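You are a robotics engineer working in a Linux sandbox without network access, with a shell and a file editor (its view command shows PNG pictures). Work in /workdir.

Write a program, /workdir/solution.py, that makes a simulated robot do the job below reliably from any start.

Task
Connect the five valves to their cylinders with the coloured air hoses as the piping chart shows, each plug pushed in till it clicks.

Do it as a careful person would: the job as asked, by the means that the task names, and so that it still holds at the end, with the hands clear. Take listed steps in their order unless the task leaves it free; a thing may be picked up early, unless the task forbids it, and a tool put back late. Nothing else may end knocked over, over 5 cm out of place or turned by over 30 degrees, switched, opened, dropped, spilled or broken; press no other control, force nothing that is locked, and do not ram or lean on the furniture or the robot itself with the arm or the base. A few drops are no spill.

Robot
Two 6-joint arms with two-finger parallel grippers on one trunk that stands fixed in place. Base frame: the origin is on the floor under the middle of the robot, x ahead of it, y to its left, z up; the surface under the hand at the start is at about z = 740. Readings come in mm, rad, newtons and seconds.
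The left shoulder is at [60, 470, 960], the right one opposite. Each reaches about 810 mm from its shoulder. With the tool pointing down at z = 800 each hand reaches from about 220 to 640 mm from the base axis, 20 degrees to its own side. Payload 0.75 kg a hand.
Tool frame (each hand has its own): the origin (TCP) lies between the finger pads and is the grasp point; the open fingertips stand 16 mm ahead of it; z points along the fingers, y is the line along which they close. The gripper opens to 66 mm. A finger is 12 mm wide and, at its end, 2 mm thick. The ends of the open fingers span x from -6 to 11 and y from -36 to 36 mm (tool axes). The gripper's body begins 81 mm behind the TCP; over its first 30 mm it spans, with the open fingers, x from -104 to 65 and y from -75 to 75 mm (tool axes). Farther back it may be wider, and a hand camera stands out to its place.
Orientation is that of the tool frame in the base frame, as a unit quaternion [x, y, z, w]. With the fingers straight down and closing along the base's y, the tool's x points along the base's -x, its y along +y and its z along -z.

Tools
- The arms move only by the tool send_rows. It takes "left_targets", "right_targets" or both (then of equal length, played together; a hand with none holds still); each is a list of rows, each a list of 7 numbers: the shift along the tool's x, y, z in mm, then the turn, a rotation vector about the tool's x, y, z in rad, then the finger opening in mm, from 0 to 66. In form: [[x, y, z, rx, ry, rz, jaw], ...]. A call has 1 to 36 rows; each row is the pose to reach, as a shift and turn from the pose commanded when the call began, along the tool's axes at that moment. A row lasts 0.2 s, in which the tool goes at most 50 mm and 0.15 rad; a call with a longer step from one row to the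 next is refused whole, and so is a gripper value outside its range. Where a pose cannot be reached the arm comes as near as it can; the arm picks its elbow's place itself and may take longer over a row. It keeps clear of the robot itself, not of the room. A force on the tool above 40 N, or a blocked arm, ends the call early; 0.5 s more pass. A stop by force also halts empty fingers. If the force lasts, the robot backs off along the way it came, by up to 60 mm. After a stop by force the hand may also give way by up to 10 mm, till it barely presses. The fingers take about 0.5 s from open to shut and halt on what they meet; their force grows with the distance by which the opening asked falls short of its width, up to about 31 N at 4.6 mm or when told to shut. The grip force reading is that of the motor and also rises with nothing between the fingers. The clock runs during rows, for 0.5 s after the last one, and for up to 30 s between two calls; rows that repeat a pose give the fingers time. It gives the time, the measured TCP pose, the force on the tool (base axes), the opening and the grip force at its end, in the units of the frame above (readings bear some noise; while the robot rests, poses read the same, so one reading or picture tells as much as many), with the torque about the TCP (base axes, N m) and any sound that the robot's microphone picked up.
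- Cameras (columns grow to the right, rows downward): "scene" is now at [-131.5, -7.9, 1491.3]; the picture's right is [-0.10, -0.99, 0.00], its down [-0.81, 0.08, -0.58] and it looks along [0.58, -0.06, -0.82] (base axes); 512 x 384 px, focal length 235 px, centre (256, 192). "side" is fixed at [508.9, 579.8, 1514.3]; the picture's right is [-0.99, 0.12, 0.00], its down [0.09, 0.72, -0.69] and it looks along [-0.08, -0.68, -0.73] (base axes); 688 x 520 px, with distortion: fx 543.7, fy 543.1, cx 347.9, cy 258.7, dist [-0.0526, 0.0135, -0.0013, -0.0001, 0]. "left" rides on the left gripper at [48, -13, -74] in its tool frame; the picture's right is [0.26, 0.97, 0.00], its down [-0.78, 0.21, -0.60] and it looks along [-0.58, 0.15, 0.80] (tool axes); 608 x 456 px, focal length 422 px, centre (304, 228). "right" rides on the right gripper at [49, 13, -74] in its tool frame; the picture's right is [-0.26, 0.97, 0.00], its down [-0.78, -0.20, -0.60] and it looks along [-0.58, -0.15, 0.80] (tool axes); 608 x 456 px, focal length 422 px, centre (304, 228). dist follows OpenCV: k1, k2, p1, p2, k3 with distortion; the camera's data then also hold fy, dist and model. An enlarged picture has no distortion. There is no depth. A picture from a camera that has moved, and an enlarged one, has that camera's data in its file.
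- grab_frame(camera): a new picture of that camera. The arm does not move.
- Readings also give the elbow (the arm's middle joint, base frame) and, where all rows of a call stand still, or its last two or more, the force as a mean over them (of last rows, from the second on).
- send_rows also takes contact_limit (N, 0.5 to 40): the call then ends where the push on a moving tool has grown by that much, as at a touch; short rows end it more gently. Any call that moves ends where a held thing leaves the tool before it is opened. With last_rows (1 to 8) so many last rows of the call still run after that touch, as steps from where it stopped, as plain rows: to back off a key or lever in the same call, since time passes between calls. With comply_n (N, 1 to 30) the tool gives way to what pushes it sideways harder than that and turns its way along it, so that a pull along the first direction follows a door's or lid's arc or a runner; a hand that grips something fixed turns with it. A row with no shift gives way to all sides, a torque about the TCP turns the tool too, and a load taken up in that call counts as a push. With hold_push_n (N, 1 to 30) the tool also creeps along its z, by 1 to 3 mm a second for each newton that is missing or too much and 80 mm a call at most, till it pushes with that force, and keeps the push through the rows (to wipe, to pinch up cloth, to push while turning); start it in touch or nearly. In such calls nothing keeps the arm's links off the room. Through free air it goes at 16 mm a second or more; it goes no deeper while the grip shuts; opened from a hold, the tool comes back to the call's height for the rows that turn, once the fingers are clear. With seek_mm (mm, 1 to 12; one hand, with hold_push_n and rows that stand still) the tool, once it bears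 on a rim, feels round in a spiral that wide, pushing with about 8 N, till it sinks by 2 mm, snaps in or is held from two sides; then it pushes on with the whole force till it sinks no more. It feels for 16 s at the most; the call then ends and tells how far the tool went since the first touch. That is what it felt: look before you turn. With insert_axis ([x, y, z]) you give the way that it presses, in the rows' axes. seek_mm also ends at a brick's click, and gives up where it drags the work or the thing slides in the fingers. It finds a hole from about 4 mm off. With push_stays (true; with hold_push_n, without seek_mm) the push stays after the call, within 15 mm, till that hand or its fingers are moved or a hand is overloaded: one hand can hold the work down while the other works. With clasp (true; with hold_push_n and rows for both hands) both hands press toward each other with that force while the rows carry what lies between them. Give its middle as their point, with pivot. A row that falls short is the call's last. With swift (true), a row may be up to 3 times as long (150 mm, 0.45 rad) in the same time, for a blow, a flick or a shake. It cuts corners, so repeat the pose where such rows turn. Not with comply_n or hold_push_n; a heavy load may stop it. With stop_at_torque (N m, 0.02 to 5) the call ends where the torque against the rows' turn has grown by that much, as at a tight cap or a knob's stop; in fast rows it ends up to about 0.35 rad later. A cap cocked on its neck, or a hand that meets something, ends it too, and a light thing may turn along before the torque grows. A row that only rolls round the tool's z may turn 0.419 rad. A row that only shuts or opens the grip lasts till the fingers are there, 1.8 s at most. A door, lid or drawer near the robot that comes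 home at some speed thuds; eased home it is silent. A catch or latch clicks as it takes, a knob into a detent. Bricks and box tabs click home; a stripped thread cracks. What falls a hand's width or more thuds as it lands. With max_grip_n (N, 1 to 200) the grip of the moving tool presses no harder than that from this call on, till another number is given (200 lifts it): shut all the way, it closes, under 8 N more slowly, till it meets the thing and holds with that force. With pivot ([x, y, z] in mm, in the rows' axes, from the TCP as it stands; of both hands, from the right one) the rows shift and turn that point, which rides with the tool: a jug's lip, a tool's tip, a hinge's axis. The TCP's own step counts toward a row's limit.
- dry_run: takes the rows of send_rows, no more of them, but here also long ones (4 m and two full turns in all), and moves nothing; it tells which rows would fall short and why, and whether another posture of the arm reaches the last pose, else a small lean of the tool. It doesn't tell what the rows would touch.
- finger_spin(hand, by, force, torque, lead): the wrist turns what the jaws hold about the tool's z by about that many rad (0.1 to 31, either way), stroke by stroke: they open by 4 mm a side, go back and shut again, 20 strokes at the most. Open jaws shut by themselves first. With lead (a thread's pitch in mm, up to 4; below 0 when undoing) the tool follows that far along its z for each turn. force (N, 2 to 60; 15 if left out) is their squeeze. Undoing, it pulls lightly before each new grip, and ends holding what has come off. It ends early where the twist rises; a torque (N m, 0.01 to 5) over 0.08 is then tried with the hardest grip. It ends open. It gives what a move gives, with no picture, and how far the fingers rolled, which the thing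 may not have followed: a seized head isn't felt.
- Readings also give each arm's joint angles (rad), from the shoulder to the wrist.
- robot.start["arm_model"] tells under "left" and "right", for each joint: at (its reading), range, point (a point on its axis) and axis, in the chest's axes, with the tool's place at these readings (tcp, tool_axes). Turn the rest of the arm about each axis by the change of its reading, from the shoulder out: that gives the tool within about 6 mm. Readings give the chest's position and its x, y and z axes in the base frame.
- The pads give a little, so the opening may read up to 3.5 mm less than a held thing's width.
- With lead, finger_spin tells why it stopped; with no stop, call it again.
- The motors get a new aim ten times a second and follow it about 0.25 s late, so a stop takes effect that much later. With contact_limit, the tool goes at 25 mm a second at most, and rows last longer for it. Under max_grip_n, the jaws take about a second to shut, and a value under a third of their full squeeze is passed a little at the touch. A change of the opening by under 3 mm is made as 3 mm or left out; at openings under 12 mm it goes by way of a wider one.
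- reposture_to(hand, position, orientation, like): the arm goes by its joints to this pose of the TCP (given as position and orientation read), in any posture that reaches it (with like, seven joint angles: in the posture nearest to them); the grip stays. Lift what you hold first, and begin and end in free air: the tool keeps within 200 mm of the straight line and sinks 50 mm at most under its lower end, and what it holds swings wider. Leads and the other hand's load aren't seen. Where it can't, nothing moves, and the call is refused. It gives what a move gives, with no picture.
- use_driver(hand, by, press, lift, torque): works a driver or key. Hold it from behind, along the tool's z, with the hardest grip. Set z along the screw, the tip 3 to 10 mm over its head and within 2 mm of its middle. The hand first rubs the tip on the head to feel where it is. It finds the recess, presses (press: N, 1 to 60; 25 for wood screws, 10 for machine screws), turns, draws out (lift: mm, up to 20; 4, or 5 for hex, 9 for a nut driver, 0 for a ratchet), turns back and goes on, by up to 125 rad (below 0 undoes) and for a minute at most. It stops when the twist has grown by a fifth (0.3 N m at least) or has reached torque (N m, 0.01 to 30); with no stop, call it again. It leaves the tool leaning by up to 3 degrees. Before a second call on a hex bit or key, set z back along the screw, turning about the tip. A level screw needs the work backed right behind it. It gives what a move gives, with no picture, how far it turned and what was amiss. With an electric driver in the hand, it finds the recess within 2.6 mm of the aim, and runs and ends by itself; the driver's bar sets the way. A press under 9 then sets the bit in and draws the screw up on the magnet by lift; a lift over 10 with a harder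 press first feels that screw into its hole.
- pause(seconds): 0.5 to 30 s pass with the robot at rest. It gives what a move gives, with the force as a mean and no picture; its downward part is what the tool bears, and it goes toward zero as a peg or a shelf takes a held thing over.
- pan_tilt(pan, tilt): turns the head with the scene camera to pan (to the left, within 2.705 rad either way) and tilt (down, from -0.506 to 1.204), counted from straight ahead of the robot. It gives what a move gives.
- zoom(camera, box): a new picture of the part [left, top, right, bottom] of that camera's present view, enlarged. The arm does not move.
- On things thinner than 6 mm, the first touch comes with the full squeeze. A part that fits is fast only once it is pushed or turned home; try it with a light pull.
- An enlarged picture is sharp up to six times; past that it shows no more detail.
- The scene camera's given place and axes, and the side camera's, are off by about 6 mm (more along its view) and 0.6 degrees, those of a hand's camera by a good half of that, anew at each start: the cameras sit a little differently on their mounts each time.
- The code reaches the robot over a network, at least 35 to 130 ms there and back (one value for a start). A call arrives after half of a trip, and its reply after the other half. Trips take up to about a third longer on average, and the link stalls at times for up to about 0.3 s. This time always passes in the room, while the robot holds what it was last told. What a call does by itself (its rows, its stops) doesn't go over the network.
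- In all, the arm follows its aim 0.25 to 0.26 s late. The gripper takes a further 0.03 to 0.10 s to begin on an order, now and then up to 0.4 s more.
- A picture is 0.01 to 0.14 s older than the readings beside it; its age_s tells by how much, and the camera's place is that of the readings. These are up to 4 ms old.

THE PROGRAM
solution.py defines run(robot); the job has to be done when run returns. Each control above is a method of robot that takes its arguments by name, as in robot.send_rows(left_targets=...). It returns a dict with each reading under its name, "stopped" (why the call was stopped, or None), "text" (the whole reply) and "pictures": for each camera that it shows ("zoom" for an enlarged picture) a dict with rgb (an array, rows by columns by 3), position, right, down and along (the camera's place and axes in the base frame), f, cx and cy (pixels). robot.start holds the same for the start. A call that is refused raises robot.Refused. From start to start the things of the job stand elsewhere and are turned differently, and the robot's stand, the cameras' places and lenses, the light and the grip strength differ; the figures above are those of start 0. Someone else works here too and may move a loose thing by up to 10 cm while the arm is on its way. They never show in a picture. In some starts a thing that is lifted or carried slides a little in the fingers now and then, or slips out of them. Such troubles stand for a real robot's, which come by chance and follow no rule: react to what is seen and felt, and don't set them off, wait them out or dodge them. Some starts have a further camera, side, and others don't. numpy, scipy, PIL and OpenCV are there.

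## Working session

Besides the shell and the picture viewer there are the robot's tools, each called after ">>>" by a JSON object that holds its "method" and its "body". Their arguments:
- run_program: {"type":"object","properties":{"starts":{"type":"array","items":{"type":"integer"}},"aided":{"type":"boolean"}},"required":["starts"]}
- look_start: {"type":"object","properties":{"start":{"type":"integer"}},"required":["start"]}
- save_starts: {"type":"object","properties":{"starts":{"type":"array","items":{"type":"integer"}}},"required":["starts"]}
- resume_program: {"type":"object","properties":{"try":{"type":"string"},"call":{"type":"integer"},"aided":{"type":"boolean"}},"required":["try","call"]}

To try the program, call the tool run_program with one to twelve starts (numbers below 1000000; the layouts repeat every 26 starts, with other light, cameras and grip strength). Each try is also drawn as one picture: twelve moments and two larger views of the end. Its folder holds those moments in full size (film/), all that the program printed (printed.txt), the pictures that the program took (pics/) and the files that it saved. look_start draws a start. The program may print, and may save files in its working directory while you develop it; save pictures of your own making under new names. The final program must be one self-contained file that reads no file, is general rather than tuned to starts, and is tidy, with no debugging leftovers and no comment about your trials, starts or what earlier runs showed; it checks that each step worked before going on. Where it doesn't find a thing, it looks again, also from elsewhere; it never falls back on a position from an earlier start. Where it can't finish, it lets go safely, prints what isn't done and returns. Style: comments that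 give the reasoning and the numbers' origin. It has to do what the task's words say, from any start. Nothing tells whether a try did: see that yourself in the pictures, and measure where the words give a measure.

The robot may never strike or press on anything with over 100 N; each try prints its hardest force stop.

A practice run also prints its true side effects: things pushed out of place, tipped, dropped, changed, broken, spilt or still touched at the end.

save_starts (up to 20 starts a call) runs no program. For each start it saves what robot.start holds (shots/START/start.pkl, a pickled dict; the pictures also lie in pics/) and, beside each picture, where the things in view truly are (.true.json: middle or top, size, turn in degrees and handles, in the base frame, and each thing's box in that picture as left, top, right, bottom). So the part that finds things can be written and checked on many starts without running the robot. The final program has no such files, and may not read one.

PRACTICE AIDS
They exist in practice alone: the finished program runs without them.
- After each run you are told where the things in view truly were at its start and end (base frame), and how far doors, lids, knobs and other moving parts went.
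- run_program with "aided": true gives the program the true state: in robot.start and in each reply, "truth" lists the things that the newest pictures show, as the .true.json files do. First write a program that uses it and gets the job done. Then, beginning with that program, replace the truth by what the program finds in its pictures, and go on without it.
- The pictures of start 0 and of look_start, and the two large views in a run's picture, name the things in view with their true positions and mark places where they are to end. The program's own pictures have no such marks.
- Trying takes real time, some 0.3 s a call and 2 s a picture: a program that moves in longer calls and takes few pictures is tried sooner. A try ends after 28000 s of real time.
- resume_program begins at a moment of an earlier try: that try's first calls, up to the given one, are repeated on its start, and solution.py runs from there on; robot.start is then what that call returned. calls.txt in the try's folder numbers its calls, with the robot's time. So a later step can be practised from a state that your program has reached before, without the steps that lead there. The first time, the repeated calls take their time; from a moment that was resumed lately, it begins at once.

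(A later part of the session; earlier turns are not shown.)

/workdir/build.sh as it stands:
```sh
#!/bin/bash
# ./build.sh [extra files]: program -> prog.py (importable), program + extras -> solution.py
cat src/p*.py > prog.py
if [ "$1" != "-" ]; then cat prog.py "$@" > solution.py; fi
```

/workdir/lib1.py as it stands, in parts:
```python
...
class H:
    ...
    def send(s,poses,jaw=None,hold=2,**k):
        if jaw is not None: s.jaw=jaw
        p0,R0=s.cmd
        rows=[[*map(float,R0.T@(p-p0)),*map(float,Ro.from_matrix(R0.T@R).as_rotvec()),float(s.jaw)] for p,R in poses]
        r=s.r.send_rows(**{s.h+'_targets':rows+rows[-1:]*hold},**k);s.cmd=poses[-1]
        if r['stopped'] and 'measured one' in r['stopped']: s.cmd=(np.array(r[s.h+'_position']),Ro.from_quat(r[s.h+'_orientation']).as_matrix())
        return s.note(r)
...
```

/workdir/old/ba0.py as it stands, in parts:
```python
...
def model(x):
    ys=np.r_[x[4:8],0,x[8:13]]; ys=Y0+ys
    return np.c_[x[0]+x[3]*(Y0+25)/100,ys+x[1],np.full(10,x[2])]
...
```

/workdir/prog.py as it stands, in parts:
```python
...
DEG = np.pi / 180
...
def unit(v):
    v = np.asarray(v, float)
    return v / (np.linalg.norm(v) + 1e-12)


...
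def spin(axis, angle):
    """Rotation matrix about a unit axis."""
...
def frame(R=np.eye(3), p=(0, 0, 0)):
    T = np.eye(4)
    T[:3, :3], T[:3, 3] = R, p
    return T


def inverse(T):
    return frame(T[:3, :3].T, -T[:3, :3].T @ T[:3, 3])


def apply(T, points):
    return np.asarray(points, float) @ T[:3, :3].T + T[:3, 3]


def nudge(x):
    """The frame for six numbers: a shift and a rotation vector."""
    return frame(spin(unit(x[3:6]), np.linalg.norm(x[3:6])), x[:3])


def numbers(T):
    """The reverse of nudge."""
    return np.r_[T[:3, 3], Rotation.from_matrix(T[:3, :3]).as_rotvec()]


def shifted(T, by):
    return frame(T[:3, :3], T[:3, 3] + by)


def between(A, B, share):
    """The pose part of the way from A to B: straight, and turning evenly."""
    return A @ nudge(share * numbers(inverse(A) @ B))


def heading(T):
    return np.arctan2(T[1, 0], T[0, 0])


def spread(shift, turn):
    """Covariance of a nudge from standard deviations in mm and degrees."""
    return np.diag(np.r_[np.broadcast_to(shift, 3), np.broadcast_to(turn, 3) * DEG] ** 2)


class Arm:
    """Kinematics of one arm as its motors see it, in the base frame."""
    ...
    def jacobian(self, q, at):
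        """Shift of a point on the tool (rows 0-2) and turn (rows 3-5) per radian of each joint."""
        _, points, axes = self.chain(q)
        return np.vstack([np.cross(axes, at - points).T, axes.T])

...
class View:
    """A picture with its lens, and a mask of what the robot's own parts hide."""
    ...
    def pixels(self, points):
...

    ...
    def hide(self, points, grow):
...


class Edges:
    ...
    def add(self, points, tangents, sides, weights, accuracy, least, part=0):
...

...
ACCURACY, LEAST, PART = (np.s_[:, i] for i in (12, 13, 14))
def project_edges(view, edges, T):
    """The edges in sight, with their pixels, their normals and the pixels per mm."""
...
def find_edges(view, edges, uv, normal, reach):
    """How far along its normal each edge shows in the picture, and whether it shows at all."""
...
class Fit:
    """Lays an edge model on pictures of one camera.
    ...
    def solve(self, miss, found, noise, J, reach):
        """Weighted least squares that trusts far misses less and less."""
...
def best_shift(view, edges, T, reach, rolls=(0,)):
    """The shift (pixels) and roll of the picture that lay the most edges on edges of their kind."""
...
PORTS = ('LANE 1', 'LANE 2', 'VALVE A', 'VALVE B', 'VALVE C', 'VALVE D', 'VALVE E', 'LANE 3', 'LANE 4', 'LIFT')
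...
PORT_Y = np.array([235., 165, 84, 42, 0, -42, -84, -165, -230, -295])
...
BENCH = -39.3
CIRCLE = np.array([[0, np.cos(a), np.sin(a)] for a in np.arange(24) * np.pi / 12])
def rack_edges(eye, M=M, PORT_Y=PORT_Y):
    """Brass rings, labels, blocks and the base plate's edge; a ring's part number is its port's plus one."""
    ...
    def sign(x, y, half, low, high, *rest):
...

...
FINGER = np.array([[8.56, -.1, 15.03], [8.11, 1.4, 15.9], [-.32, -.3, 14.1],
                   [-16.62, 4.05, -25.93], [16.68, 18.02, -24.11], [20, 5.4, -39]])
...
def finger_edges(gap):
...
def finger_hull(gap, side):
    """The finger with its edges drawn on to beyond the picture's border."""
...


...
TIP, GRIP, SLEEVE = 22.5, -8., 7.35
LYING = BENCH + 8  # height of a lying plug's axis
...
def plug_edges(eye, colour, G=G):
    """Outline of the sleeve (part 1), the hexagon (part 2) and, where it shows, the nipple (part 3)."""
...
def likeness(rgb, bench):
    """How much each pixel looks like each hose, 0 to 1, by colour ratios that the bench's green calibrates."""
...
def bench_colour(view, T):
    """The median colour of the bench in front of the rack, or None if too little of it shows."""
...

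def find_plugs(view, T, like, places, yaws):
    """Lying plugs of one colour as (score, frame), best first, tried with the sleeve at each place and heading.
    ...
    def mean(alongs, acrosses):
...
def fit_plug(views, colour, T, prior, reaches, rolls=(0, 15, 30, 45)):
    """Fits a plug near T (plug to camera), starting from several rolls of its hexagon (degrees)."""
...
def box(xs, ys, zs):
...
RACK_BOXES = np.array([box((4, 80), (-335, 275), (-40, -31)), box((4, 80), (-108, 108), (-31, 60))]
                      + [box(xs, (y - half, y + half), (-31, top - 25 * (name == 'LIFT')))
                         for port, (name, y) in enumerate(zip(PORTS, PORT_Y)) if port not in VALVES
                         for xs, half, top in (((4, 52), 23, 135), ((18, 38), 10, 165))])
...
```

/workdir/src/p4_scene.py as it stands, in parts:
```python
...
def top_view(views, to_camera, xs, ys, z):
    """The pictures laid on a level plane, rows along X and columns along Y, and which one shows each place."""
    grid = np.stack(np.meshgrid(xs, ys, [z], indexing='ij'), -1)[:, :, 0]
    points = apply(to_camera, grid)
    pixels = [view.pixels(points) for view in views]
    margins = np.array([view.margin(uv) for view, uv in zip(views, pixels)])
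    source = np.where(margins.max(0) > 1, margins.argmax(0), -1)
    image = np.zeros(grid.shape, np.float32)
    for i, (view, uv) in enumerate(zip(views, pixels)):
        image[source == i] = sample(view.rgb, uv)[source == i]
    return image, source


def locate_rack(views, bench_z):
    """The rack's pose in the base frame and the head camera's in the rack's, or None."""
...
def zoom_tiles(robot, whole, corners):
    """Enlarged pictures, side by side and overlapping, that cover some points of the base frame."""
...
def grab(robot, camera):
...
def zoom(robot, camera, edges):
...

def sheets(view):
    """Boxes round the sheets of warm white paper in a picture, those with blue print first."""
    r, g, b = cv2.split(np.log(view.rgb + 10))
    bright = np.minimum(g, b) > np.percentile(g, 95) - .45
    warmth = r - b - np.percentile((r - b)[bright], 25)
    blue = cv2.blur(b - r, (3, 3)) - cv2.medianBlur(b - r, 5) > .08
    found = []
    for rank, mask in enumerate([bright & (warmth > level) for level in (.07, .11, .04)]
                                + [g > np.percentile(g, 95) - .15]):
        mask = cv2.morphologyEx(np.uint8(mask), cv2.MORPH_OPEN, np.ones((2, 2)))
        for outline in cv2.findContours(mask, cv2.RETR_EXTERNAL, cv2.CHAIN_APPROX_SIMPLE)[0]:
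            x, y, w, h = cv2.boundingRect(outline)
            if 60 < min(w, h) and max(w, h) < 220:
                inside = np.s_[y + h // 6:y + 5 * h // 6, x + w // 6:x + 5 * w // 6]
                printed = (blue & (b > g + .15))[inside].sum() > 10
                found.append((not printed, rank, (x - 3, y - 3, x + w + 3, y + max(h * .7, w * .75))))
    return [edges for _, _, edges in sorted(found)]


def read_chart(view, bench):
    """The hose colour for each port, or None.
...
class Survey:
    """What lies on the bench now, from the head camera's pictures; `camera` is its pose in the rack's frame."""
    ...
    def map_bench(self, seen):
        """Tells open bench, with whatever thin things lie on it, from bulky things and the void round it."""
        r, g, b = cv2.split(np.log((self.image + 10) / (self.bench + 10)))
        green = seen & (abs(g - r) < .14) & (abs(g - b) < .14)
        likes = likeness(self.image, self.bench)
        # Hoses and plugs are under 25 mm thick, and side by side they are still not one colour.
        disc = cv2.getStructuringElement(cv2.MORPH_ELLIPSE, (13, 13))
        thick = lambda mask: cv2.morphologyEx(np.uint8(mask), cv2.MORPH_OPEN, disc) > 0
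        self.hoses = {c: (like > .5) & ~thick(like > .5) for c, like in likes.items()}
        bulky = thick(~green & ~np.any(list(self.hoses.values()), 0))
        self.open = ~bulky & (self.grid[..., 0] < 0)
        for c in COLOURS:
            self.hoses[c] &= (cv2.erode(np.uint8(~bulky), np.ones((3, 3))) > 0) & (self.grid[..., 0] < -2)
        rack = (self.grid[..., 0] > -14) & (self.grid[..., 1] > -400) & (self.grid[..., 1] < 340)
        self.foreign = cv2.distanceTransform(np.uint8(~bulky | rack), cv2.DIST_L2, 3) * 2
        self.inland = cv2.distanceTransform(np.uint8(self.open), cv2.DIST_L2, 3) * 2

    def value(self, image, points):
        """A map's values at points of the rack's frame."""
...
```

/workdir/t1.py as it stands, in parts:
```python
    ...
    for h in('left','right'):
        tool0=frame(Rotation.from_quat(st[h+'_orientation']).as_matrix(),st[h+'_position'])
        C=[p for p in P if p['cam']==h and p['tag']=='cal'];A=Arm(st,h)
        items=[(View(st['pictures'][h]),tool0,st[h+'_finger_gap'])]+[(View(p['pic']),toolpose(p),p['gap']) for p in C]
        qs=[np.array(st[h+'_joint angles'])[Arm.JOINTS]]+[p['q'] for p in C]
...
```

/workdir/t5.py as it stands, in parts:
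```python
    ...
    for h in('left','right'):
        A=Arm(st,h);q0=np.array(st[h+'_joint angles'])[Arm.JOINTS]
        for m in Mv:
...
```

View /workdir/v/b.png

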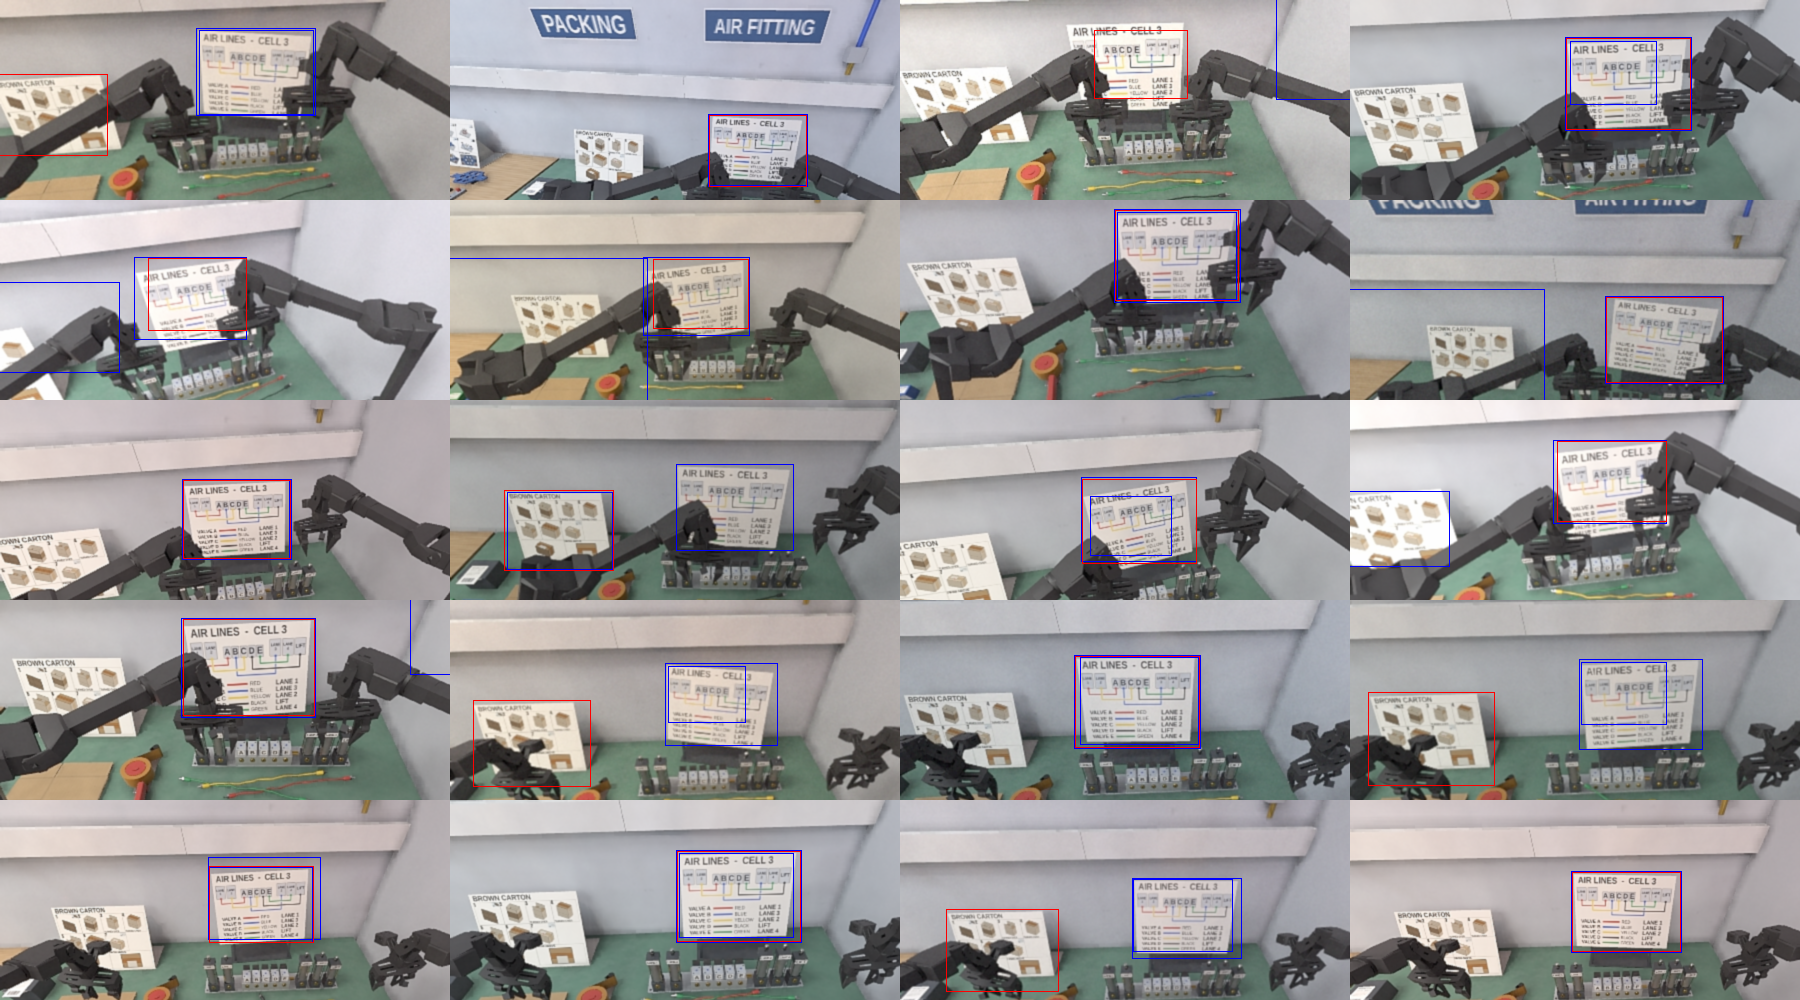

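```bash
cd /workdir && python3 - <<'E'
import pickle
L=pickle.load(open('runs/014_start0/log.pkl','rb'))
print([l['text'] for l in L if l['kind']=='move' and 'snap' in l['text']][0][:700])
s=open('src/p4_scene.py').read()
s=s.replace('''def sheets(view):
    """Boxes round the sheets of warm white paper in a picture, those with blue print first."""''','''def sheets(view, column):
    """Boxes round the upper part of the sheets of warm white paper in a picture, those near a column first."""''')
s=s.replace("    blue = cv2.blur(b - r, (3, 3)) - cv2.medianBlur(b - r, 5) > .08\n","")
a=s.index("                inside = np.s_");b=s.index("    return [edges for _, _, edges")
s=s[:a]+'''                edges = np.clip([x - 5, y - 3, x + w + 5, y + (w + 10) * .75 - 3], 0, np.tile(view.size, 2))
                found.append((abs(x + w / 2 - column) > w, rank, tuple(edges)))
'''+s[b:]
s+='''
    def clearance(self, points):
        """The least distance of points from the foreign things on the bench and from the bench's right end.

        Such things are taken to be up to 70 mm high and to fill all that they cover in the picture.
        """
        low = points[points[:, 2] < BENCH + 70]
        eye = inverse(self.T)[:3, 3]
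        shadows = eye + (low - eye) * ((LYING - eye[2]) / (low[:, 2:] - eye[2]))
        return min(self.value(self.foreign, shadows).min() if len(low) else 99, points[:, 1].min() - self.right_end)

    def crowding(self, plug, colour):
        """The share of the fingertips' landing ground, at and beside a sleeve, that other hoses cover."""
        ground = apply(plug, np.mgrid[GRIP - 14:GRIP + 11:2, -16:17:2, 0:1].reshape(3, -1).T)
        return sum(self.value(mask, ground).mean() for c, mask in self.hoses.items() if c not in (colour, 'black'))
'''
s=s.replace("""        self.inland = cv2""","""        self.right_end = self.YS[(green & self.open).sum(0) > 10].min()
        self.inland = cv2""")
open('src/p4_scene.py','w').write(s)
E
cat > src/p5_hand.py <<'E'


# ---------------------------------------------------------------- one arm with its camera

# The joints' springs (N m per rad, shoulder to wrist), from how far they yield to a known push.
STIFFNESS = np.array([69., 240, 240, 23, 100, 9])
# How far the true arm may lie from the motors' reading: joint zeros (degrees), sag of the two weak
# wrist joints (rad per N m), the rack's place as the head camera gave it, and the tool's seat.
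DOUBT = np.r_[np.array([1, .5, .4, 3.5, 2, 2.5]) * DEG, .02, .015,
              8, 6, 3, np.array([.1, .1, .4]) * DEG, 1, 1, 1.5, np.full(3, .35 * DEG)]


class Setback(Exception):
    """A step did not work out; the job goes on from a new look at the bench."""


def tool_turn(yaw, lean, roll=0.):
    """The tool pointing down, leant forward, rolled about that forward line and turned to a heading."""
    return spin(Z, yaw) @ spin(X, roll) @ spin(Y, -lean) @ np.diag([-1., 1, -1])


class Hand:
    """Moves one arm in the rack's frame, allowing for its slack, its sag and its false readings."""

    def __init__(self, robot, side):
        self.robot, self.side = robot, side
        self.sign = 1 if side == 'left' else -1
        self.arm = Arm(robot.start, side)
        self.read(robot.start)
        self.aim, self.jaw = self.q.copy(), 66.
        self.rack = np.eye(4)
        self.mount = None  # tool to camera
        self.errors, self.sightings = np.zeros(len(DOUBT)), []
        self.forget()

    def read(self, reply):
        self.reply = reply
        self.q = np.array(reply[self.side + '_joint angles'], float)[Arm.JOINTS]
        self.gap = reply[self.side + '_finger_gap']

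    # ---- where the tool truly is

    def modelled(self, q, errors, load):
        true = q + errors[:6] + np.r_[0, 0, 0, errors[6:8], 0] * load
        return inverse(self.rack @ nudge(errors[8:14])) @ self.arm.pose(true) @ nudge(errors[14:])

    def pose(self, q=None):
        q = self.q if q is None else q
        return inverse(self.fix) @ self.modelled(q, self.errors, self.arm.load(q))

    def angles(self, T):
        """The readings at which the tool has a pose; None out of reach."""
        e = self.errors
        q = self.arm.angles(self.rack @ nudge(e[8:14]) @ self.fix @ T @ inverse(nudge(e[14:])))
        return None if q is None else q - e[:6] - np.r_[0, 0, 0, e[6:8], 0] * self.arm.load(q - e[:6])

    def room(self, T):
        return self.arm.room(self.angles(T))

    def forget(self):
        """Drops the correction that held near the last place sighted."""
        self.fix, self.fix_cov, self.sighted_at = np.eye(4), spread(2.5, .6), None

    # ---- looking

    def look(self):
        reply = self.robot.grab_frame(camera=self.side)
        self.read(reply)
        return View(reply['pictures'][self.side])

    def hide_fingers(self, view, sides=(-1, 1), grow=4):
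        for side in sides:
            view.hide(apply(self.mount, finger_hull(self.gap, side)), grow)

    def to_camera(self):
        return self.mount @ inverse(self.pose())

    def find_mount(self, views):
        """Places the camera on the gripper by the open fingers' outline; it is 2 to 4 mm off as given."""
        read = frame(Rotation.from_quat(self.reply[self.side + '_orientation']).as_matrix(),
                     self.reply[self.side + '_position'])
        given, edges = inverse(views[-1].pose) @ read, finger_edges(self.gap)
        guesses = [best_shift(view, edges, given, 34)[0] * 95 / view.f for view in views]  # the tips are 95 mm away
        fit = max((Fit(views, lambda eye: edges, lambda x: nudge(x) @ given, spread([3, 3, 4], .35),
                       [16, 10, 6, 3, 2], np.r_[guess, 0, 0, 0, 0]) for guess in guesses), key=lambda f: f.share)
        self.mount = fit.pose
        return fit.share > .55

    def sight_rack(self, view, y, wide=0):
        """Corrects the pose by the rack round the place y; `wide` (pixels) first searches that far."""
        at, T, here = frame(p=y * Y), self.to_camera(), self.pose()
        if wide:
            (du, dv), roll = best_shift(view, rack_edges(inverse(T)[:3, 3]), T, wide, np.arange(-8, 9, 2) * DEG * wide / 80)
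            T = nudge([0, 0, 0, -dv / view.f, du / view.f, 0]) @ frame(spin(Z, roll)) @ T
            prior, reaches = spread(12, 3), [14, 10, 7, 5, 3, 2, 2]
        elif self.sighted_at is None:
            prior, reaches = self.fix_cov, [12, 8, 5, 3, 2, 2]
        else:
            # The readings hold to about a fiftieth of the way gone since.
            gone = np.linalg.norm(here[:3, 3] - self.sighted_at)
            prior, reaches = self.fix_cov + spread(.3 + gone / 50, .08 + gone / 300), [6, 4, 2, 2]
        fit = Fit([view], rack_edges, lambda x: T @ at @ nudge(x) @ inverse(at), prior, reaches)
        if fit.share < .6 or fit.count < 25:
            return None
        self.fix = here @ inverse(self.mount) @ fit.pose
        self.fix = self.modelled(self.q, self.errors, self.arm.load(self.q)) @ inverse(self.mount) @ fit.pose
        self.fix_cov, self.sighted_at = fit.cov, self.pose()[:3, 3]
        # The arm's model is good to about 0.7 mm and 0.15 degrees at best.
        weight = np.linalg.inv(np.linalg.cholesky(
            np.linalg.inv(fit.info + np.linalg.inv(spread(30, 10))) + spread(.7, .15)))
        return self.q.copy(), self.arm.load(self.q), inverse(at) @ inverse(fit.pose) @ self.mount, at, weight

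    def learn(self, sighting):
        """Fits the arm's errors to all the sightings of the rack so far."""
        self.sightings.append(sighting)

        def misses(u):
            return np.concatenate([u] + [weight @ numbers(seen @ inverse(self.modelled(q, u * DOUBT, load)) @ at)
                                         for q, load, seen, at, weight in self.sightings])

        self.errors = DOUBT * least_squares(misses, self.errors / DOUBT, loss='soft_l1', f_scale=2, max_nfev=8).x
        self.forget()

    # ---- moving

    def slack(self, q):
        """The aim's lead over each joint as it moves down and up: sag under load, and friction.

        The friction is taken at four fifths of its size, so that a reversal errs on the short side.
        """
        load = self.arm.load(q)
        sag = -np.array([0, 2.15, 1.8, 10, 5.8, 0]) * load
        friction = np.array([2, 4.8, 2.7, 3.3, 4.3, 3.5]) + np.array([0, 1, 1.5, 6, 0, 0]) * abs(load)
        return (sag - .8 * friction) / 1000, (sag + .8 * friction) / 1000

    def send(self, aims):
        """Sends the motors through joint aims; raises Setback if the robot stops short."""
        aims = list(aims) + [aims[-1]]
        for first in range(0, len(aims), 36):
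            origin = inverse(self.arm.pose(self.aim))
            rows = [[*map(float, numbers(origin @ self.arm.pose(aim))), float(self.jaw)] for aim in aims[first:first + 36]]
            self.read(self.robot.send_rows(**{self.side + '_targets': rows}))
            self.aim = aims[first:first + 36][-1]
            if self.reply['stopped']:
                self.aim = self.q + np.mean(self.slack(self.q), 0)
                raise Setback(self.reply['stopped'])

    def follow(self, route, pace=1.):
        """Moves freely through joint angles, leading each joint by its slack in the way that it turns."""
        aims, q, lead = [], self.q, self.aim - self.q
        for goal in route:
            low, high = self.slack(goal)
            still = np.array([.3, .3, .3, 1.5, 1, 3]) / 1000  # turns that shift the tool by 0.2 mm or less
            lead = np.where(goal - q > still, high, np.where(goal - q < -still, low, np.clip(lead, low, high)))
            last = aims[-1] if aims else self.aim
            step = numbers(inverse(self.arm.pose(last)) @ self.arm.pose(goal + lead))
            count = int(max(np.linalg.norm(step[:3]) / 40, np.linalg.norm(step[3:]) / .12,
                            abs(goal + lead - last).max() / .15) / pace) + 1
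            aims += [last + (goal + lead - last) * (i + 1) / count for i in range(count)]
            q = goal
        self.send(aims)
        self.aim = self.q + np.clip(self.aim - self.q, *self.slack(self.q))

    def step_to(self, T, pace=.5):
        """A short move through free air."""
        q = self.angles(T)
        if self.arm.room(q) < -.02:
            raise Setback('out of reach')
        self.follow([q], pace)

    def press(self, shift, force, at):
        """Adds a shift (mm) and a force (N) at a point to the aim; the joints' springs make the force."""
        J = self.arm.jacobian(self.q, apply(self.arm.pose(self.q) @ inverse(self.pose()), at))
        R = self.rack[:3, :3]
        change = np.linalg.solve(J, np.r_[R @ shift, 0, 0, 0]) + J[:3].T @ (R @ force) / 1000 / STIFFNESS
        self.send([self.aim + change / 2, self.aim + change])

    def relax(self):
        """Takes off whatever force the aim holds."""
        rest = self.q + np.mean(self.slack(self.q), 0)
        self.send([self.aim + (rest - self.aim) * share for share in (.34, .67, 1)])

    def set_jaw(self, opening):
        self.jaw = opening
        self.send([self.aim] * 2)

    def reposture(self, T):
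        """Lets the robot find its own way to a pose of the base frame."""
        self.read(self.robot.reposture_to(hand=self.side, position=[float(v) for v in T[:3, 3]],
                                          orientation=Rotation.from_matrix(T[:3, :3]).as_quat().tolist()))
        self.aim = self.arm.angles(T)
E
sed -i '/self.fix = here @ inverse(self.mount) @ fit.pose/d' src/p5_hand.py
cat > src/p6_plan.py <<'E'


# ---------------------------------------------------------------- keeping clear, and choosing grips

# Leant this far, the housing on the gripper's back stays in front of the cylinders' heads,
# and the camera looks at the port from just above the plug.
LEAN = 40 * DEG
OPENING = 27.  # leaves 5 mm beside the sleeve, and passes between seated plugs


def skin(xs, ys, zs, pitch=14):
    """Points over a box."""
    axes = [np.linspace(a, b, int(abs(b - a) / pitch) + 2) for a, b in (xs, ys, zs)]
    grid = np.stack(np.meshgrid(*axes, indexing='ij'), -1)
    inner = np.zeros(grid.shape[:3], bool)
    inner[1:-1, 1:-1, 1:-1] = True
    return grid[~inner]


# The gripper in the tool's axes: rail, motor and wrist, housing, camera; and one finger, y from its pad.
BODY = np.vstack([skin((-28, 28), (-75, 75), (-81, -108)), skin((-32, 32), (-38, 38), (-108, -270), 22),
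                  skin((-105, -28), (-22, 22), (-97, -138)), skin((38, 65), (-25, 25), (-72, -98))])
DIGIT = np.vstack([FINGER[:3] + (FINGER[[5, 4, 3]] - FINGER[:3]) * share for share in np.arange(0, 1.1, .25)]
                  + [skin((-24, 28), (0, 36), (-45, -81), 18)])


def gripper_points(gap):
    finger = DIGIT + gap / 2 * Y
    return np.vstack([finger, finger * (1, -1, 1), BODY])


def rack_clearance(points):
    outside = np.maximum(np.maximum(RACK_BOXES[:, 0] - points[:, None], points[:, None] - RACK_BOXES[:, 1]), 0)
    return np.sqrt((outside ** 2).sum(-1).min())


def clearance(hand, T, gap, survey):
    """The gripper's least distance from the rack, from foreign things and from the robot's own base plate."""
    points = apply(T, gripper_points(gap))
    base = apply(hand.rack, points)
    plate = np.maximum(base[:, 0] - 160, base[:, 2] - 840).min()
    near = points[points[:, 0] > -40]
    return min(rack_clearance(near) if len(near) else 40, survey.clearance(points), plate)


def level(plug):
    """A plug's frame without its roll."""
    return frame(spin(Z, heading(plug)) @ spin(Y, -np.arcsin(np.clip(plug[2, 0], -1, 1))), plug[:3, 3])


class Grip:
    """A way to hold a plug by its sleeve: the tool's lean and roll, facing the tip or (backward) the hose."""

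    def __init__(self, lean, roll, backward=False):
        self.lean, self.roll, self.backward = lean, roll, backward
        # The pads reach past the sleeve's axis until the lower fingertip is at the bench.
        down = np.array([np.sin(lean), 0, np.cos(lean)])
        past = (8 - 7 * abs(np.sin(roll))) / np.cos(roll)
        tip, along = np.array([4.1, 0, 14.5]), np.array([.1, 0, 1])  # the pad's middle line
        touch = tip + along * ((FINGER[:3] @ down).max() - past - tip @ down) / (along @ down)
        R = tool_turn(np.pi * backward, lean, roll)
        self.tool = frame(R, GRIP * X - R @ touch)  # in the plug's frame

    def poses(self, plug):
        """Where the tool looks from afar, where it looks from just above, and where it grips."""
        T = level(plug) @ self.tool
        back = -spin(Z, heading(plug) + np.pi * self.backward)[:, 0] * (.3 + self.lean)
        return shifted(T, 62 * back + 55 * Z), shifted(T, 11 * back + 22 * Z), T

    def cost(self, hand, plug, survey, spare=0.):
        """How awkward this grip is here, or None if it cannot be had; `spare` asks for more room."""
        poses = self.poses(plug)
        room = min(hand.room(T) for T in poses[::-2])
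        if room < .04 + spare / 100:
            return None
        clear = min(clearance(hand, T, OPENING, survey) for T in poses[::-2])
        if clear < 5 + spare:
            return None
        return abs(self.roll) / DEG + 200 * max(0, .15 - room) + 2 * max(0, 14 - clear)


PLUGGING_GRIPS = [Grip(LEAN, roll * DEG) for roll in (0, -12, 12, -24, 24)]


def best_grip(grips, hand, plug, survey, spare=0.):
    """(cost, grip), or None."""
    best = None
    for grip in grips:
        cost = grip.cost(hand, plug, survey, spare)
        if cost is not None and (best is None or cost < best[0]):
            best = cost, grip
            if cost < 6:
                break
    return best


def unrolled(held):
    """A held plug's frame (in the tool's) rolled so that its y lies along the tool's."""
    z = unit(np.cross(held[:3, 0], Y))
    return frame(np.c_[held[:3, 0], np.cross(z, held[:3, 0]), z], held[:3, 3])


def offering(held, tip, roll):
    """The tool's pose that holds the plug along X with its tip at a point."""
    return frame(spin(X, roll), np.asarray(tip) - TIP * X) @ inverse(unrolled(held))


def port_roll(hand, held, port):
    """(cost, roll): the least roll about the port's axis at which the arm can push a held plug home."""
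    best = None
    for roll in np.array([0, -8, 8, -16, 16, -24, 24, -32, 32]) * DEG:
        first, home = (offering(held, (x, PORT_Y[port], 0), roll) for x in (-55, 14))
        room = min(hand.room(first), hand.room(home))
        clear = rack_clearance(apply(home, gripper_points(OPENING)))
        if room > .04 and clear > 2:
            cost = abs(roll) / DEG + 300 * max(0, .16 - room) + 3 * max(0, 10 - clear)
            best = min(best or (cost, roll), (cost, roll))
    return best


def route(hand, waypoints):
    """Joint angles along straight lines through poses, bending the line where it is hard to follow."""
    angles, start = [], hand.pose()
    for goal in waypoints:
        way = numbers(inverse(start) @ goal)
        count = int(max(np.linalg.norm(way[:3]) / 75, np.linalg.norm(way[3:]) / .35)) + 1
        line = [hand.angles(between(start, goal, (i + 1) / count)) for i in range(count)]
        if hand.arm.room(line[-1]) < -.02:
            return None
        angles += [q for q in line[:-1] if hand.arm.room(q) > .08] + line[-1:]
        start = goal
    return angles


def route_clearance(hand, angles, survey, gap, loaded):
    """The least clearance on the way, leaving out the first 15 mm, where the tool is known to be free."""
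    least, last, start = 99., hand.q, hand.pose()[:3, 3]
    for q in angles:
        count = int(abs(q - last).max() / .07) + 1
        for i in range(count):
            T = hand.pose(last + (q - last) * (i + 1) / count)
            if np.linalg.norm(T[:3, 3] - start) > 15:
                points = apply(T, np.vstack([gripper_points(gap)[::3], loaded]))
                least = min(least, clearance(hand, T, gap, survey), points[:, 2].min() - BENCH - 10,
                            rack_clearance(points[-len(loaded):]))
        last = q
    return least


def travel(hand, goal, survey, height, held=None, pace=1.):
    """Goes to a pose at no less than a height on the way, and higher or farther from the rack if need be."""
    start = hand.pose()
    loaded = np.zeros((1, 3)) if held is None else apply(held, [[TIP, 0, 0], [0, 0, 0]])
    gap = max(hand.gap, hand.jaw)
    wanted = min(14., clearance(hand, goal, gap, survey) - 3, clearance(hand, start, gap, survey))
    best = None
    for rise, back in ((0, 0), (0, -100), (50, -100), (50, -160), (130, -120), (130, -200), (220, -150)):
        raised = [frame(T[:3, :3], (min(T[0, 3], back), T[1, 3], max(T[2, 3], height + rise))) for T in (start, goal)]
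        stops = [T for T, end in zip(raised, (start, goal)) if abs(T - end).max() > 8 and hand.room(T) > 0]
        angles = route(hand, stops + [goal])
        if angles is None:
            break
        clear = route_clearance(hand, angles, survey, gap, loaded)
        if best is None or clear > best[0]:
            best = clear, angles
        if clear >= wanted:
            break
    if best is None or best[0] < min(3., wanted):
        raise Setback('no clear way')
    hand.follow(best[1], pace)
E
cat > src/p7_job.py <<'E'


# ---------------------------------------------------------------- the job

BENCH_Z = 740.  # the height given for the work surface; the hands' cameras correct it
HOME = 13.3  # the nipple's length: the tip is this deep when the hexagon meets the port


class Job:
    def __init__(self, robot):
        self.robot = robot
        self.hands = [Hand(robot, side) for side in ('left', 'right')]
        self.seated, self.failures = set(), []
        self.colours = self.survey = None

    # ---- getting to know the place

    @staticmethod
    def parking(hand):
        """High over the arm's own corner of the bench, out of the head camera's way (base frame)."""
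        return frame(tool_turn(-hand.sign * 10 * DEG, 10 * DEG), (330, hand.sign * 430, 1000))

    def park(self, hand):
        hand.forget()
        travel(hand, hand.pose(hand.arm.angles(self.parking(hand))), self.survey, BENCH + 110)

    def bench_views(self):
        corners = list(itertools.product((190, 620), (-560, 440), (BENCH_Z,))) + [(560, 0, BENCH_Z + 150)]
        return zoom_tiles(self.robot, self.whole, np.array(corners))

    def look_round(self):
        """Finds the rack and reads the chart, turning the head a little for each new try."""
        for hand in self.hands:
            hand.reposture(self.parking(hand))
        for pan, tilt in ((-.05, .85), (-.15, .7), (.1, .95), (-.3, .8), (.25, .8)):
            self.robot.pan_tilt(pan=pan, tilt=tilt)
            self.whole = grab(self.robot, 'scene')
            views = self.bench_views()
            found = locate_rack(views, BENCH_Z)
            if found is None:
                continue
            rack, self.camera = found
            self.survey = Survey(views, self.camera)
            for hand in self.hands:
                hand.rack = rack
            column = self.whole.pixels(inverse(self.camera)[:3, 3])[0]
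            for edges in sheets(self.whole, column)[:4]:
                self.colours = read_chart(zoom(self.robot, 'scene', edges), self.survey.bench)
                if self.colours:
                    return True
        return False

    def calibrate(self, hand):
        """Learns the arm's errors from the rack, seen first from afar and then from the sides."""
        s, middle = hand.sign, 150 if hand.sign > 0 else -170
        stands = [(-220, 0, 220, 0, 15), (-200, 0, 130, 0, 28), (-150, 150, 90, -40, 30), (-190, -110, 80, 40, 36),
                  (-260, 60, 170, -15, 25), (-230, -60, 140, 15, 30), (-160, 0, 60, 0, 40)]
        views = [hand.look()]
        for x, y, z, yaw, lean in stands:
            T = frame(tool_turn(s * yaw * DEG, lean * DEG), (x, middle + s * y, z))
            if len(hand.sightings) == 4 or hand.room(T) < .05:
                continue
            travel(hand, T, self.survey, BENCH + 110)
            view = hand.look()
            if hand.mount is None or len(views) < 4:
                views.append(view)
                if not hand.find_mount(views):
                    continue
            hand.hide_fingers(view)
            sighting = hand.sight_rack(view, middle, (80, 40, 24)[min(len(hand.sightings), 2)])
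            if sighting:
                hand.learn(sighting)
                hand.bench = bench_colour(view, hand.to_camera())
            hand.forget()
            view.hidden[:] = 0
        self.park(hand)
        return len(hand.sightings) >= 2

    # ---- taking a plug

    def spot(self, hand, colour, expected, within):
        """Finds a lying plug near where it is expected, with the hand's camera."""
        view, T = hand.look(), hand.to_camera()
        hand.hide_fingers(view)
        bench = bench_colour(view, T)
        like = likeness(view.rgb, hand.bench if bench is None else bench)[colour]
        steps = np.linspace(-within, within, 31)
        places = apply(expected, GRIP * X) + np.stack(np.meshgrid(steps, steps, [0]), -1).reshape(-1, 3)
        found = find_plugs(view, T, like, places, heading(expected) + np.arange(-32, 33, 4) * DEG)
        if not found or found[0][0] < .85:
            raise Setback('the plug is not where it was')
        fit = fit_plug([view], colour, T @ found[0][1], spread([4, 3, 4], [15, 4, 8]), [10, 7, 4, 3, 2, 2])
        return inverse(T) @ fit.pose if fit.share > .45 else found[0][1]

    def take(self, hand, colour, plug, grip):
        """Grips a lying plug and lifts it; gives its pose in the tool's frame."""
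        hand.jaw = 40.
        travel(hand, grip.poses(plug)[0], self.survey, BENCH + 110)
        plug = self.spot(hand, colour, plug, 30)
        for _ in range(3):
            if grip.cost(hand, plug, self.survey, -3) is None:
                raise Setback('the plug lies awkwardly')
            hand.jaw = OPENING
            hand.step_to(grip.poses(plug)[1])
            before, plug = plug, self.spot(hand, colour, plug, 12)
            off = numbers(inverse(hand.pose()) @ grip.poses(plug)[1])
            if np.linalg.norm(off[:3]) < 7 and np.linalg.norm(off[3:]) < 7 * DEG:
                break
        goal = grip.poses(plug)[2]
        for above in (12, 6, 2, -1.5):
            hand.step_to(shifted(goal, above * Z))
        hand.set_jaw(0.)
        # Squeezed, the 16 mm sleeve reads about 14.
        if not 11.5 < hand.gap < 16.5:
            raise Setback('the fingers shut to %.0f mm' % hand.gap)
        held = inverse(hand.pose()) @ plug
        held = frame(spin(unit(np.cross(held[:3, 0], held[:3, 0] * (1, 0, 1))), abs(np.arcsin(held[1, 0])))
                     @ held[:3, :3], held[:3, 3] * (1, 0, 1))
        hand.step_to(shifted(hand.pose(), 45 * Z))
        return self.feel(hand, hand.look(), colour, held, True)

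    def feel(self, hand, view, colour, held, fresh=False):
        """Sees how the plug lies in the fingers."""
        hidden, view.hidden = view.hidden, np.zeros_like(view.hidden)
        hand.hide_fingers(view, (-hand.sign,), 2)
        T = hand.mount @ held
        fit = None if fresh else fit_plug([view], colour, T, spread([.5, .2, .4], [1, 1, .5]), [4, 3, 2, 2], (0,))
        if fresh or fit.share < .5:
            fit = fit_plug([view], colour, T, spread([2.5, .7, 2], [15, 4, 2]), [14, 10, 7, 4, 3, 2, 2])
        view.hidden = hidden
        if fit.share < .35:
            raise Setback('the plug does not show in the fingers')
        return inverse(hand.mount) @ fit.pose

    # ---- plugging it in

    def align(self, hand, colour, held, port):
        """One picture of both the plug and the port; gives the plug's pose in the tool and the sighting."""
        view = hand.look()
        held = self.feel(hand, view, colour, held)
        hand.hide_fingers(view)
        view.hide(apply(hand.mount @ held, np.vstack([8.5 * CIRCLE + x * X for x in (-22, 9.5)])), 3)
        return held, hand.sight_rack(view, PORT_Y[port])

    def plug_in(self, hand, colour, held, port):
        mouth = PORT_Y[port] * Y
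        way = port_roll(hand, held, port)
        if way is None:
            raise Setback('the port is out of reach with this grip')
        offer = lambda point: offering(held, mouth + point, way[1])
        tip = lambda: apply(hand.pose() @ held, TIP * X) - mouth
        travel(hand, offer((-60, 0, 0)), self.survey, BENCH + 75, held, .6)
        hand.step_to(offer((-48, 0, 0)))
        held, sighting = self.align(hand, colour, held, port)
        if sighting is None:
            raise Setback('the port does not show')
        misses = []
        for x in (-36, -27):
            hand.step_to(offer((x, 0, 0)))
        for _ in range(12):
            aim = next_try(misses)
            for x, look in ((-20, True), (-14, False), (-9.5, True), (-6, False), (-3.5, False), (-1.5, False)):
                if tip()[0] < x - .5:
                    hand.step_to(offer((x, *aim)))
                if look:
                    held, _ = self.align(hand, colour, held, port)
            touched = tip()[1:]
            for _ in range(3):
                hand.press(max(1., min(2., 4.5 - tip()[0])) * X, 1. * X, mouth)
            held, _ = self.align(hand, colour, held, port)
            if tip()[0] > 2.2:
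                break
            misses += [touched, tip()[1:]]
            hand.step_to(offer((-8, *tip()[1:])))
            hand.step_to(offer((-22, 0, 0)))
        else:
            raise Setback('the tip did not find the bore')
        force, clicked = 3., False
        for _ in range(20):
            before = tip()[0]
            hand.press(2 * X if force == 3 or gain > 1 else gain * X, X * (0 if force == 3 and not 'gain' in dir() or gain > 1 else 3), mouth)
            gain = max(tip()[0] - before, 0)
            force += 3 * (gain <= 1) + .001
            clicked = 'snap' in hand.reply['text'] or 'click' in hand.reply['text']
            if clicked or force > 26:
                break
        hand.relax()
        held, _ = self.align(hand, colour, held, port)
        if not clicked:
            raise Setback('no click')
        self.seated.add(port)
        hand.set_jaw(OPENING - 3)
        T = hand.pose()
        hand.step_to(shifted(T, -14 * X + 14 * T[:3, :3] @ [-np.sin(LEAN), 0, -np.cos(LEAN)]))
        hand.step_to(shifted(T, -55 * X + 55 * Z))
        hand.learn(sighting)

    # ---- choosing what to do

    def options(self):
        nominal = inverse(PLUGGING_GRIPS[0].tool)
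        for colour, found in self.survey.plugs.items():
            ports = [p for p, c in enumerate(self.colours) if c == colour and p not in self.seated]
            plugs = [plug for score, plug in found if score > 1.1][:len(ports)]
            plugs.sort(key=lambda plug: -plug[1, 3])
            for i, plug in enumerate(plugs):
                port = ports[i] if len(plugs) == len(ports) else ports[0 if heading(plug) > 0 else -1]
                for hand in self.hands:
                    way = port_roll(hand, nominal, port)
                    grip = way and best_grip(PLUGGING_GRIPS, hand, plug, self.survey)
                    if grip:
                        cost = way[0] + grip[0] + 300 * self.survey.crowding(plug, colour) - plug[0, 3] / 10
                        cost += -60 * (len(ports) == 1) + 40 * self.failures.count((colour, port))
                        cost += .1 * (plug[1, 3] - PORT_Y[port]) * np.sign(heading(plug))
                        yield cost, colour, plug, port, hand, grip[1]

    def let_go(self, hand):
        hand.jaw = max(hand.jaw, OPENING)
        hand.relax()
        hand.step_to(shifted(hand.pose(), 40 * Z - 15 * X))

    def run(self):
        if not self.look_round() or not all([self.calibrate(hand) for hand in self.hands]):
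            return
        while len(self.seated) < len(PORTS) and len(self.failures) < 3:
            self.survey = Survey(self.bench_views(), self.camera)
            choice = min(self.options(), key=lambda option: option[0], default=None)
            if choice is None:
                break
            _, colour, plug, port, hand, grip = choice
            try:
                self.plug_in(hand, colour, self.take(hand, colour, plug, grip), port)
            except Setback as setback:
                print('%s hose to %s: %s' % (colour, PORTS[port], setback))
                self.failures.append((colour, port))
                self.let_go(hand)
            self.park(hand)


def next_try(misses):
    """The likeliest place of the bore (y, z), given where the tip has met the face."""
    places = np.mgrid[-4:4.1:.25, -4:4.1:.25].reshape(2, -1).T
    odds = (1 + (places ** 2).sum(1) / 1.5) ** -2
    for miss in misses:
        odds *= 1 - .85 * np.exp(-(((places - miss) ** 2).sum(1) / .9) ** 2)
    return places[cv2.GaussianBlur(odds.reshape(33, 33), (0, 0), 2).argmax()]


def run(robot):
    Job(robot).run()
E
python3 - <<'E'
s=open('/workdir/src/p7_job.py').read()
a=s.index("        force, clicked = 3., False");b=s.index("        hand.relax()\n        held, _")
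s=s[:a]+'''        force, gain, clicked = 3., 2., False
        while not clicked and force < 26 and tip()[0] < HOME + 6:
            before, more = tip()[0], 3. * (gain < 1)
            hand.press((gain if more else 2.) * X, more * X, mouth)
            force, gain = force + more, max(tip()[0] - before, 0)
            clicked = 'snap' in hand.reply['text'] or 'click' in hand.reply['text']
'''+s[b:]
open('/workdir/src/p7_job.py','w').write(s)
E
cat > src/dev.py <<'E'


# ================= DEV LOGGING (not part of the final program)
import pickle, time, traceback, os
np.set_printoptions(precision=1, suppress=True, linewidth=220)
LOG = []; T0 = time.time(); STATE = dict(n=0, truth=None, t=0, k=0, out=[])
def say(*a):
    STATE['out'].append('[%d %.0fs] ' % (STATE['n'], STATE['t']) + ' '.join(str(x) for x in a))
class Spy:
    def __init__(s, robot): s.r = robot; s.start = robot.start; s.Refused = robot.Refused
    def __getattr__(s, name):
        def call(**k):
            r = getattr(s.r, name)(**k); STATE['n'] += 1; STATE['t'] = r.get('time_s', STATE['t'])
            if r.get('truth'): STATE['truth'] = r['truth']
            if r['stopped']: say('STOPPED', r['stopped'][:200])
            for l in r['text'].split('\n'):
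                if 'heard' in l: say(l)
            return r
        return call
def _img(view, k=1):
    im = (255 * (np.clip(view.rgb[..., ::-1], 0, 255) / 255.) ** .7).astype('uint8')
    return cv2.resize(im, None, fx=k, fy=k, interpolation=cv2.INTER_CUBIC)
def _draw(view, model, T, im, k=1):
    E, uv, n, sc = project_edges(view, model(inverse(T)[:3, 3]), T)
    if len(E):
        d, f = find_edges(view, E, uv, n, 2); good = f & (abs(d) < 2.5 * np.hypot(E[ACCURACY] * sc, .25))
        for p, g in zip(uv, good): cv2.circle(im, tuple(int(v * 16) for v in p * k - .5), 12, (255, 255, 0) if g else (0, 0, 255), -1, cv2.LINE_AA, 4)
def _save(tag, im, flip=True):
    im = np.ascontiguousarray(im[::-1, ::-1]) if flip else im
    cv2.imwrite('d%04d_%s.jpg' % (STATE['n'], tag), im, [1, 88])
def _patch(owner, name, after=None, before=None):
    old = getattr(owner, name) if owner else globals()[name]
    def new(*a, **k):
        if before: before(*a, **k)
        out = old(*a, **k)
        if after: after(out, *a, **k)
        return out
    setattr(owner, name, new) if owner else globals().__setitem__(name, new)
def _true(colour, near, hand):
    best = None
    for t in STATE['truth'] or []:
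        if t['name'] == colour + ' hose plug':
            p = apply(inverse(hand.rack @ nudge(hand.errors[8:14])), t['centre'])
            if best is None or np.linalg.norm(p - near) < np.linalg.norm(best - near): best = p
    return None if best is None else best - near
_lastfit = {}
def _fit_plug(fit, views, colour, T, prior, reaches, *a):
    _lastfit['plug'] = (views[0], colour, fit, views[0].hidden.copy())
    LOG.append(dict(kind='plugfit', n=STATE['n'], colour=colour, T=T, prior=prior, reaches=reaches, pose=fit.pose, share=fit.share, f=views[0].f))
_patch(None, 'fit_plug', _fit_plug)
def _plugpic(im=None):
    view, colour, fit, hidden = _lastfit['plug']; h, view.hidden = view.hidden, hidden
    im = _img(view) if im is None else im
    _draw(view, lambda e: plug_edges(e, colour), fit.pose, im); view.hidden = h
    return im
def _desc(T): return '%s yaw %.0f pitch %.1f' % (T[:3, 3], heading(T) / DEG, np.arcsin(T[2, 0]) / DEG)
def _spot(plug, job, hand, colour, expected, within):
    say(' spot', _desc(plug), 'moved', plug[:3, 3] - expected[:3, 3], 'share %.2f' % _lastfit['plug'][2].share, 'true', _true(colour, plug[:3, 3], hand)); _save('spot', _plugpic())
_patch(Job, 'spot', _spot)
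def _held(held): return 'held %s lean %.1f skew %.1f' % (apply(held, GRIP * X), np.arctan2(held[2, 0], -held[0, 0]) / DEG, np.arcsin(held[1, 0]) / DEG)
def _take(held, job, hand, colour, plug, grip):
    say(' took gap', hand.gap, _held(held), 'share %.2f' % _lastfit['plug'][2].share); _save('took', _plugpic())
_patch(Job, 'take', _take, lambda job, hand, colour, plug, grip: say('TAKE', hand.side, colour, _desc(plug), 'lean %.0f roll %.0f' % (grip.lean / DEG, grip.roll / DEG), 'back' * grip.backward))
def _sight(out, hand, view, y, wide=0):
    im = _img(view); _draw(view, rack_edges, hand.to_camera(), im); _lastfit['rack'] = im
    if wide: say(' sight', hand.side, out is not None, numbers(hand.fix)[:3], numbers(hand.fix)[3:] / DEG); _save('cal', im)
_patch(Hand, 'sight_rack', _sight)
def _align(out, job, hand, colour, held, port):
    held = out[0]; P = hand.pose() @ held; at = frame(p=PORT_Y[port] * Y); fx = numbers(inverse(at) @ hand.fix @ at)
    say('  align tip', apply(P, TIP * X) - PORT_Y[port] * Y, 'dir %.1f %.1f' % (heading(P) / DEG, np.arcsin(P[2, 0]) / DEG), _held(held), 'share %.2f' % _lastfit['plug'][2].share, 'rack', out[1] is not None, 'fix', fx[:3], fx[3:] / DEG, 'sd', np.sqrt(np.diag(hand.fix_cov))[:3])
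    _save('align', _plugpic(_lastfit['rack'])); STATE['held'] = held; STATE['port'] = port
_patch(Job, 'align', _align)
_patch(Job, 'plug_in', lambda *a: (say('SEATED'), STATE.pop('held', None)), lambda job, hand, colour, held, port: (say('PLUG', colour, PORTS[port], port_roll(hand, held, port)), STATE.pop('held', None)))
def _sent(out, hand, aims):
    LOG.append(dict(kind='move', n=STATE['n'], side=hand.side, q=hand.q, aim=hand.aim, pose=hand.pose(), gap=hand.gap, F=hand.reply[hand.side + '_wrist_force']))
    if 'held' in STATE: say('     tip', apply(hand.pose() @ STATE['held'], TIP * X) - PORT_Y[STATE['port']] * Y, 'F', np.array(hand.reply[hand.side + '_wrist_force']), 'lag', (hand.aim - hand.q) * 1e3)
_patch(Hand, 'send', _sent)
def _survey(out, S, views, camera):
    STATE.pop('held', None)
    im = (255 * (S.image[..., ::-1] / 255) ** .75).astype('uint8')
    cv2.drawContours(im, cv2.findContours(np.uint8(S.open), cv2.RETR_LIST, cv2.CHAIN_APPROX_NONE)[0], -1, (255, 0, 255), 1)
    px = lambda p: (int((p[1] - S.YS[0]) / 2), int((p[0] - S.XS[0]) / 2))
    for c, l in S.plugs.items():
        for sc, F in l:
            if sc > 1: cv2.arrowedLine(im, px(F[:3, 3]), px(apply(F, [50, 0, 0])), (255, 255, 255) if sc > 1.15 else (0, 128, 255), 1)
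    _save('survey', im); LOG.append(dict(kind='survey', n=STATE['n'], camera=camera, count=len(views), truth=STATE['truth']))
_patch(Survey, '__init__', _survey)
_print = print
def print(*a): say('PRINT', *a); _print(*a)
def run(robot):
    job = Job(Spy(robot))
    try: job.run()
    except Exception: say(traceback.format_exc()); _print(traceback.format_exc()[-500:])
    _print('seated', len(job.seated), 'failures', len(job.failures), 'cpu %.0f' % time.process_time(), 'real %.0f' % (time.time() - T0))
    open('dev.txt', 'w').write('\n'.join(STATE['out']) + '\n')
    pickle.dump(dict(log=LOG, colours=job.colours, hands=[dict(side=h.side, rack=h.rack, mount=h.mount, errors=h.errors) for h in job.hands]), open('log.pkl', 'wb'))
E
./build.sh src/dev.py && python3 -c "import solution"
```

```text
time_s: 42.6
left_position: [516.3, 0.3, 795.4]
left_orientation: [0.051, 0.934, 0.005, 0.354]
left_wrist_force: [-16.8, 7.1, 1.3]
left_mean force: [-21.41, 11.13, 3.19]
left_ft_torque: [0.14, 0.38, 0.25]
left_finger_gap: 13.8
left_gripper_force: 31.2
left_joint angles: [0.962, 1.044, 0.0, 0.92, -0.775, 0.855, 1.279]
left_elbow: [225.8, 233.0, 1060.0]
right_position: [303.7, -182.6, 1119.7]
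right_orientation: [-0.001, 1.0, -0.005, -0.004]
right_wrist_force: [-0.2, 0.3, 0.3]
right_mean force: [0.19, -0.05, -0.02]
right_ft_torque: [0.02, -0.01, 0.01]
right_finger_gap: 66.0
right_gripper_force: 0.1
right_joint angles: [0.869, 0.093, 0.0, 1.257, -0.002, 1.806, 0.866]
right_elbow: [116.1, -404.0,
```

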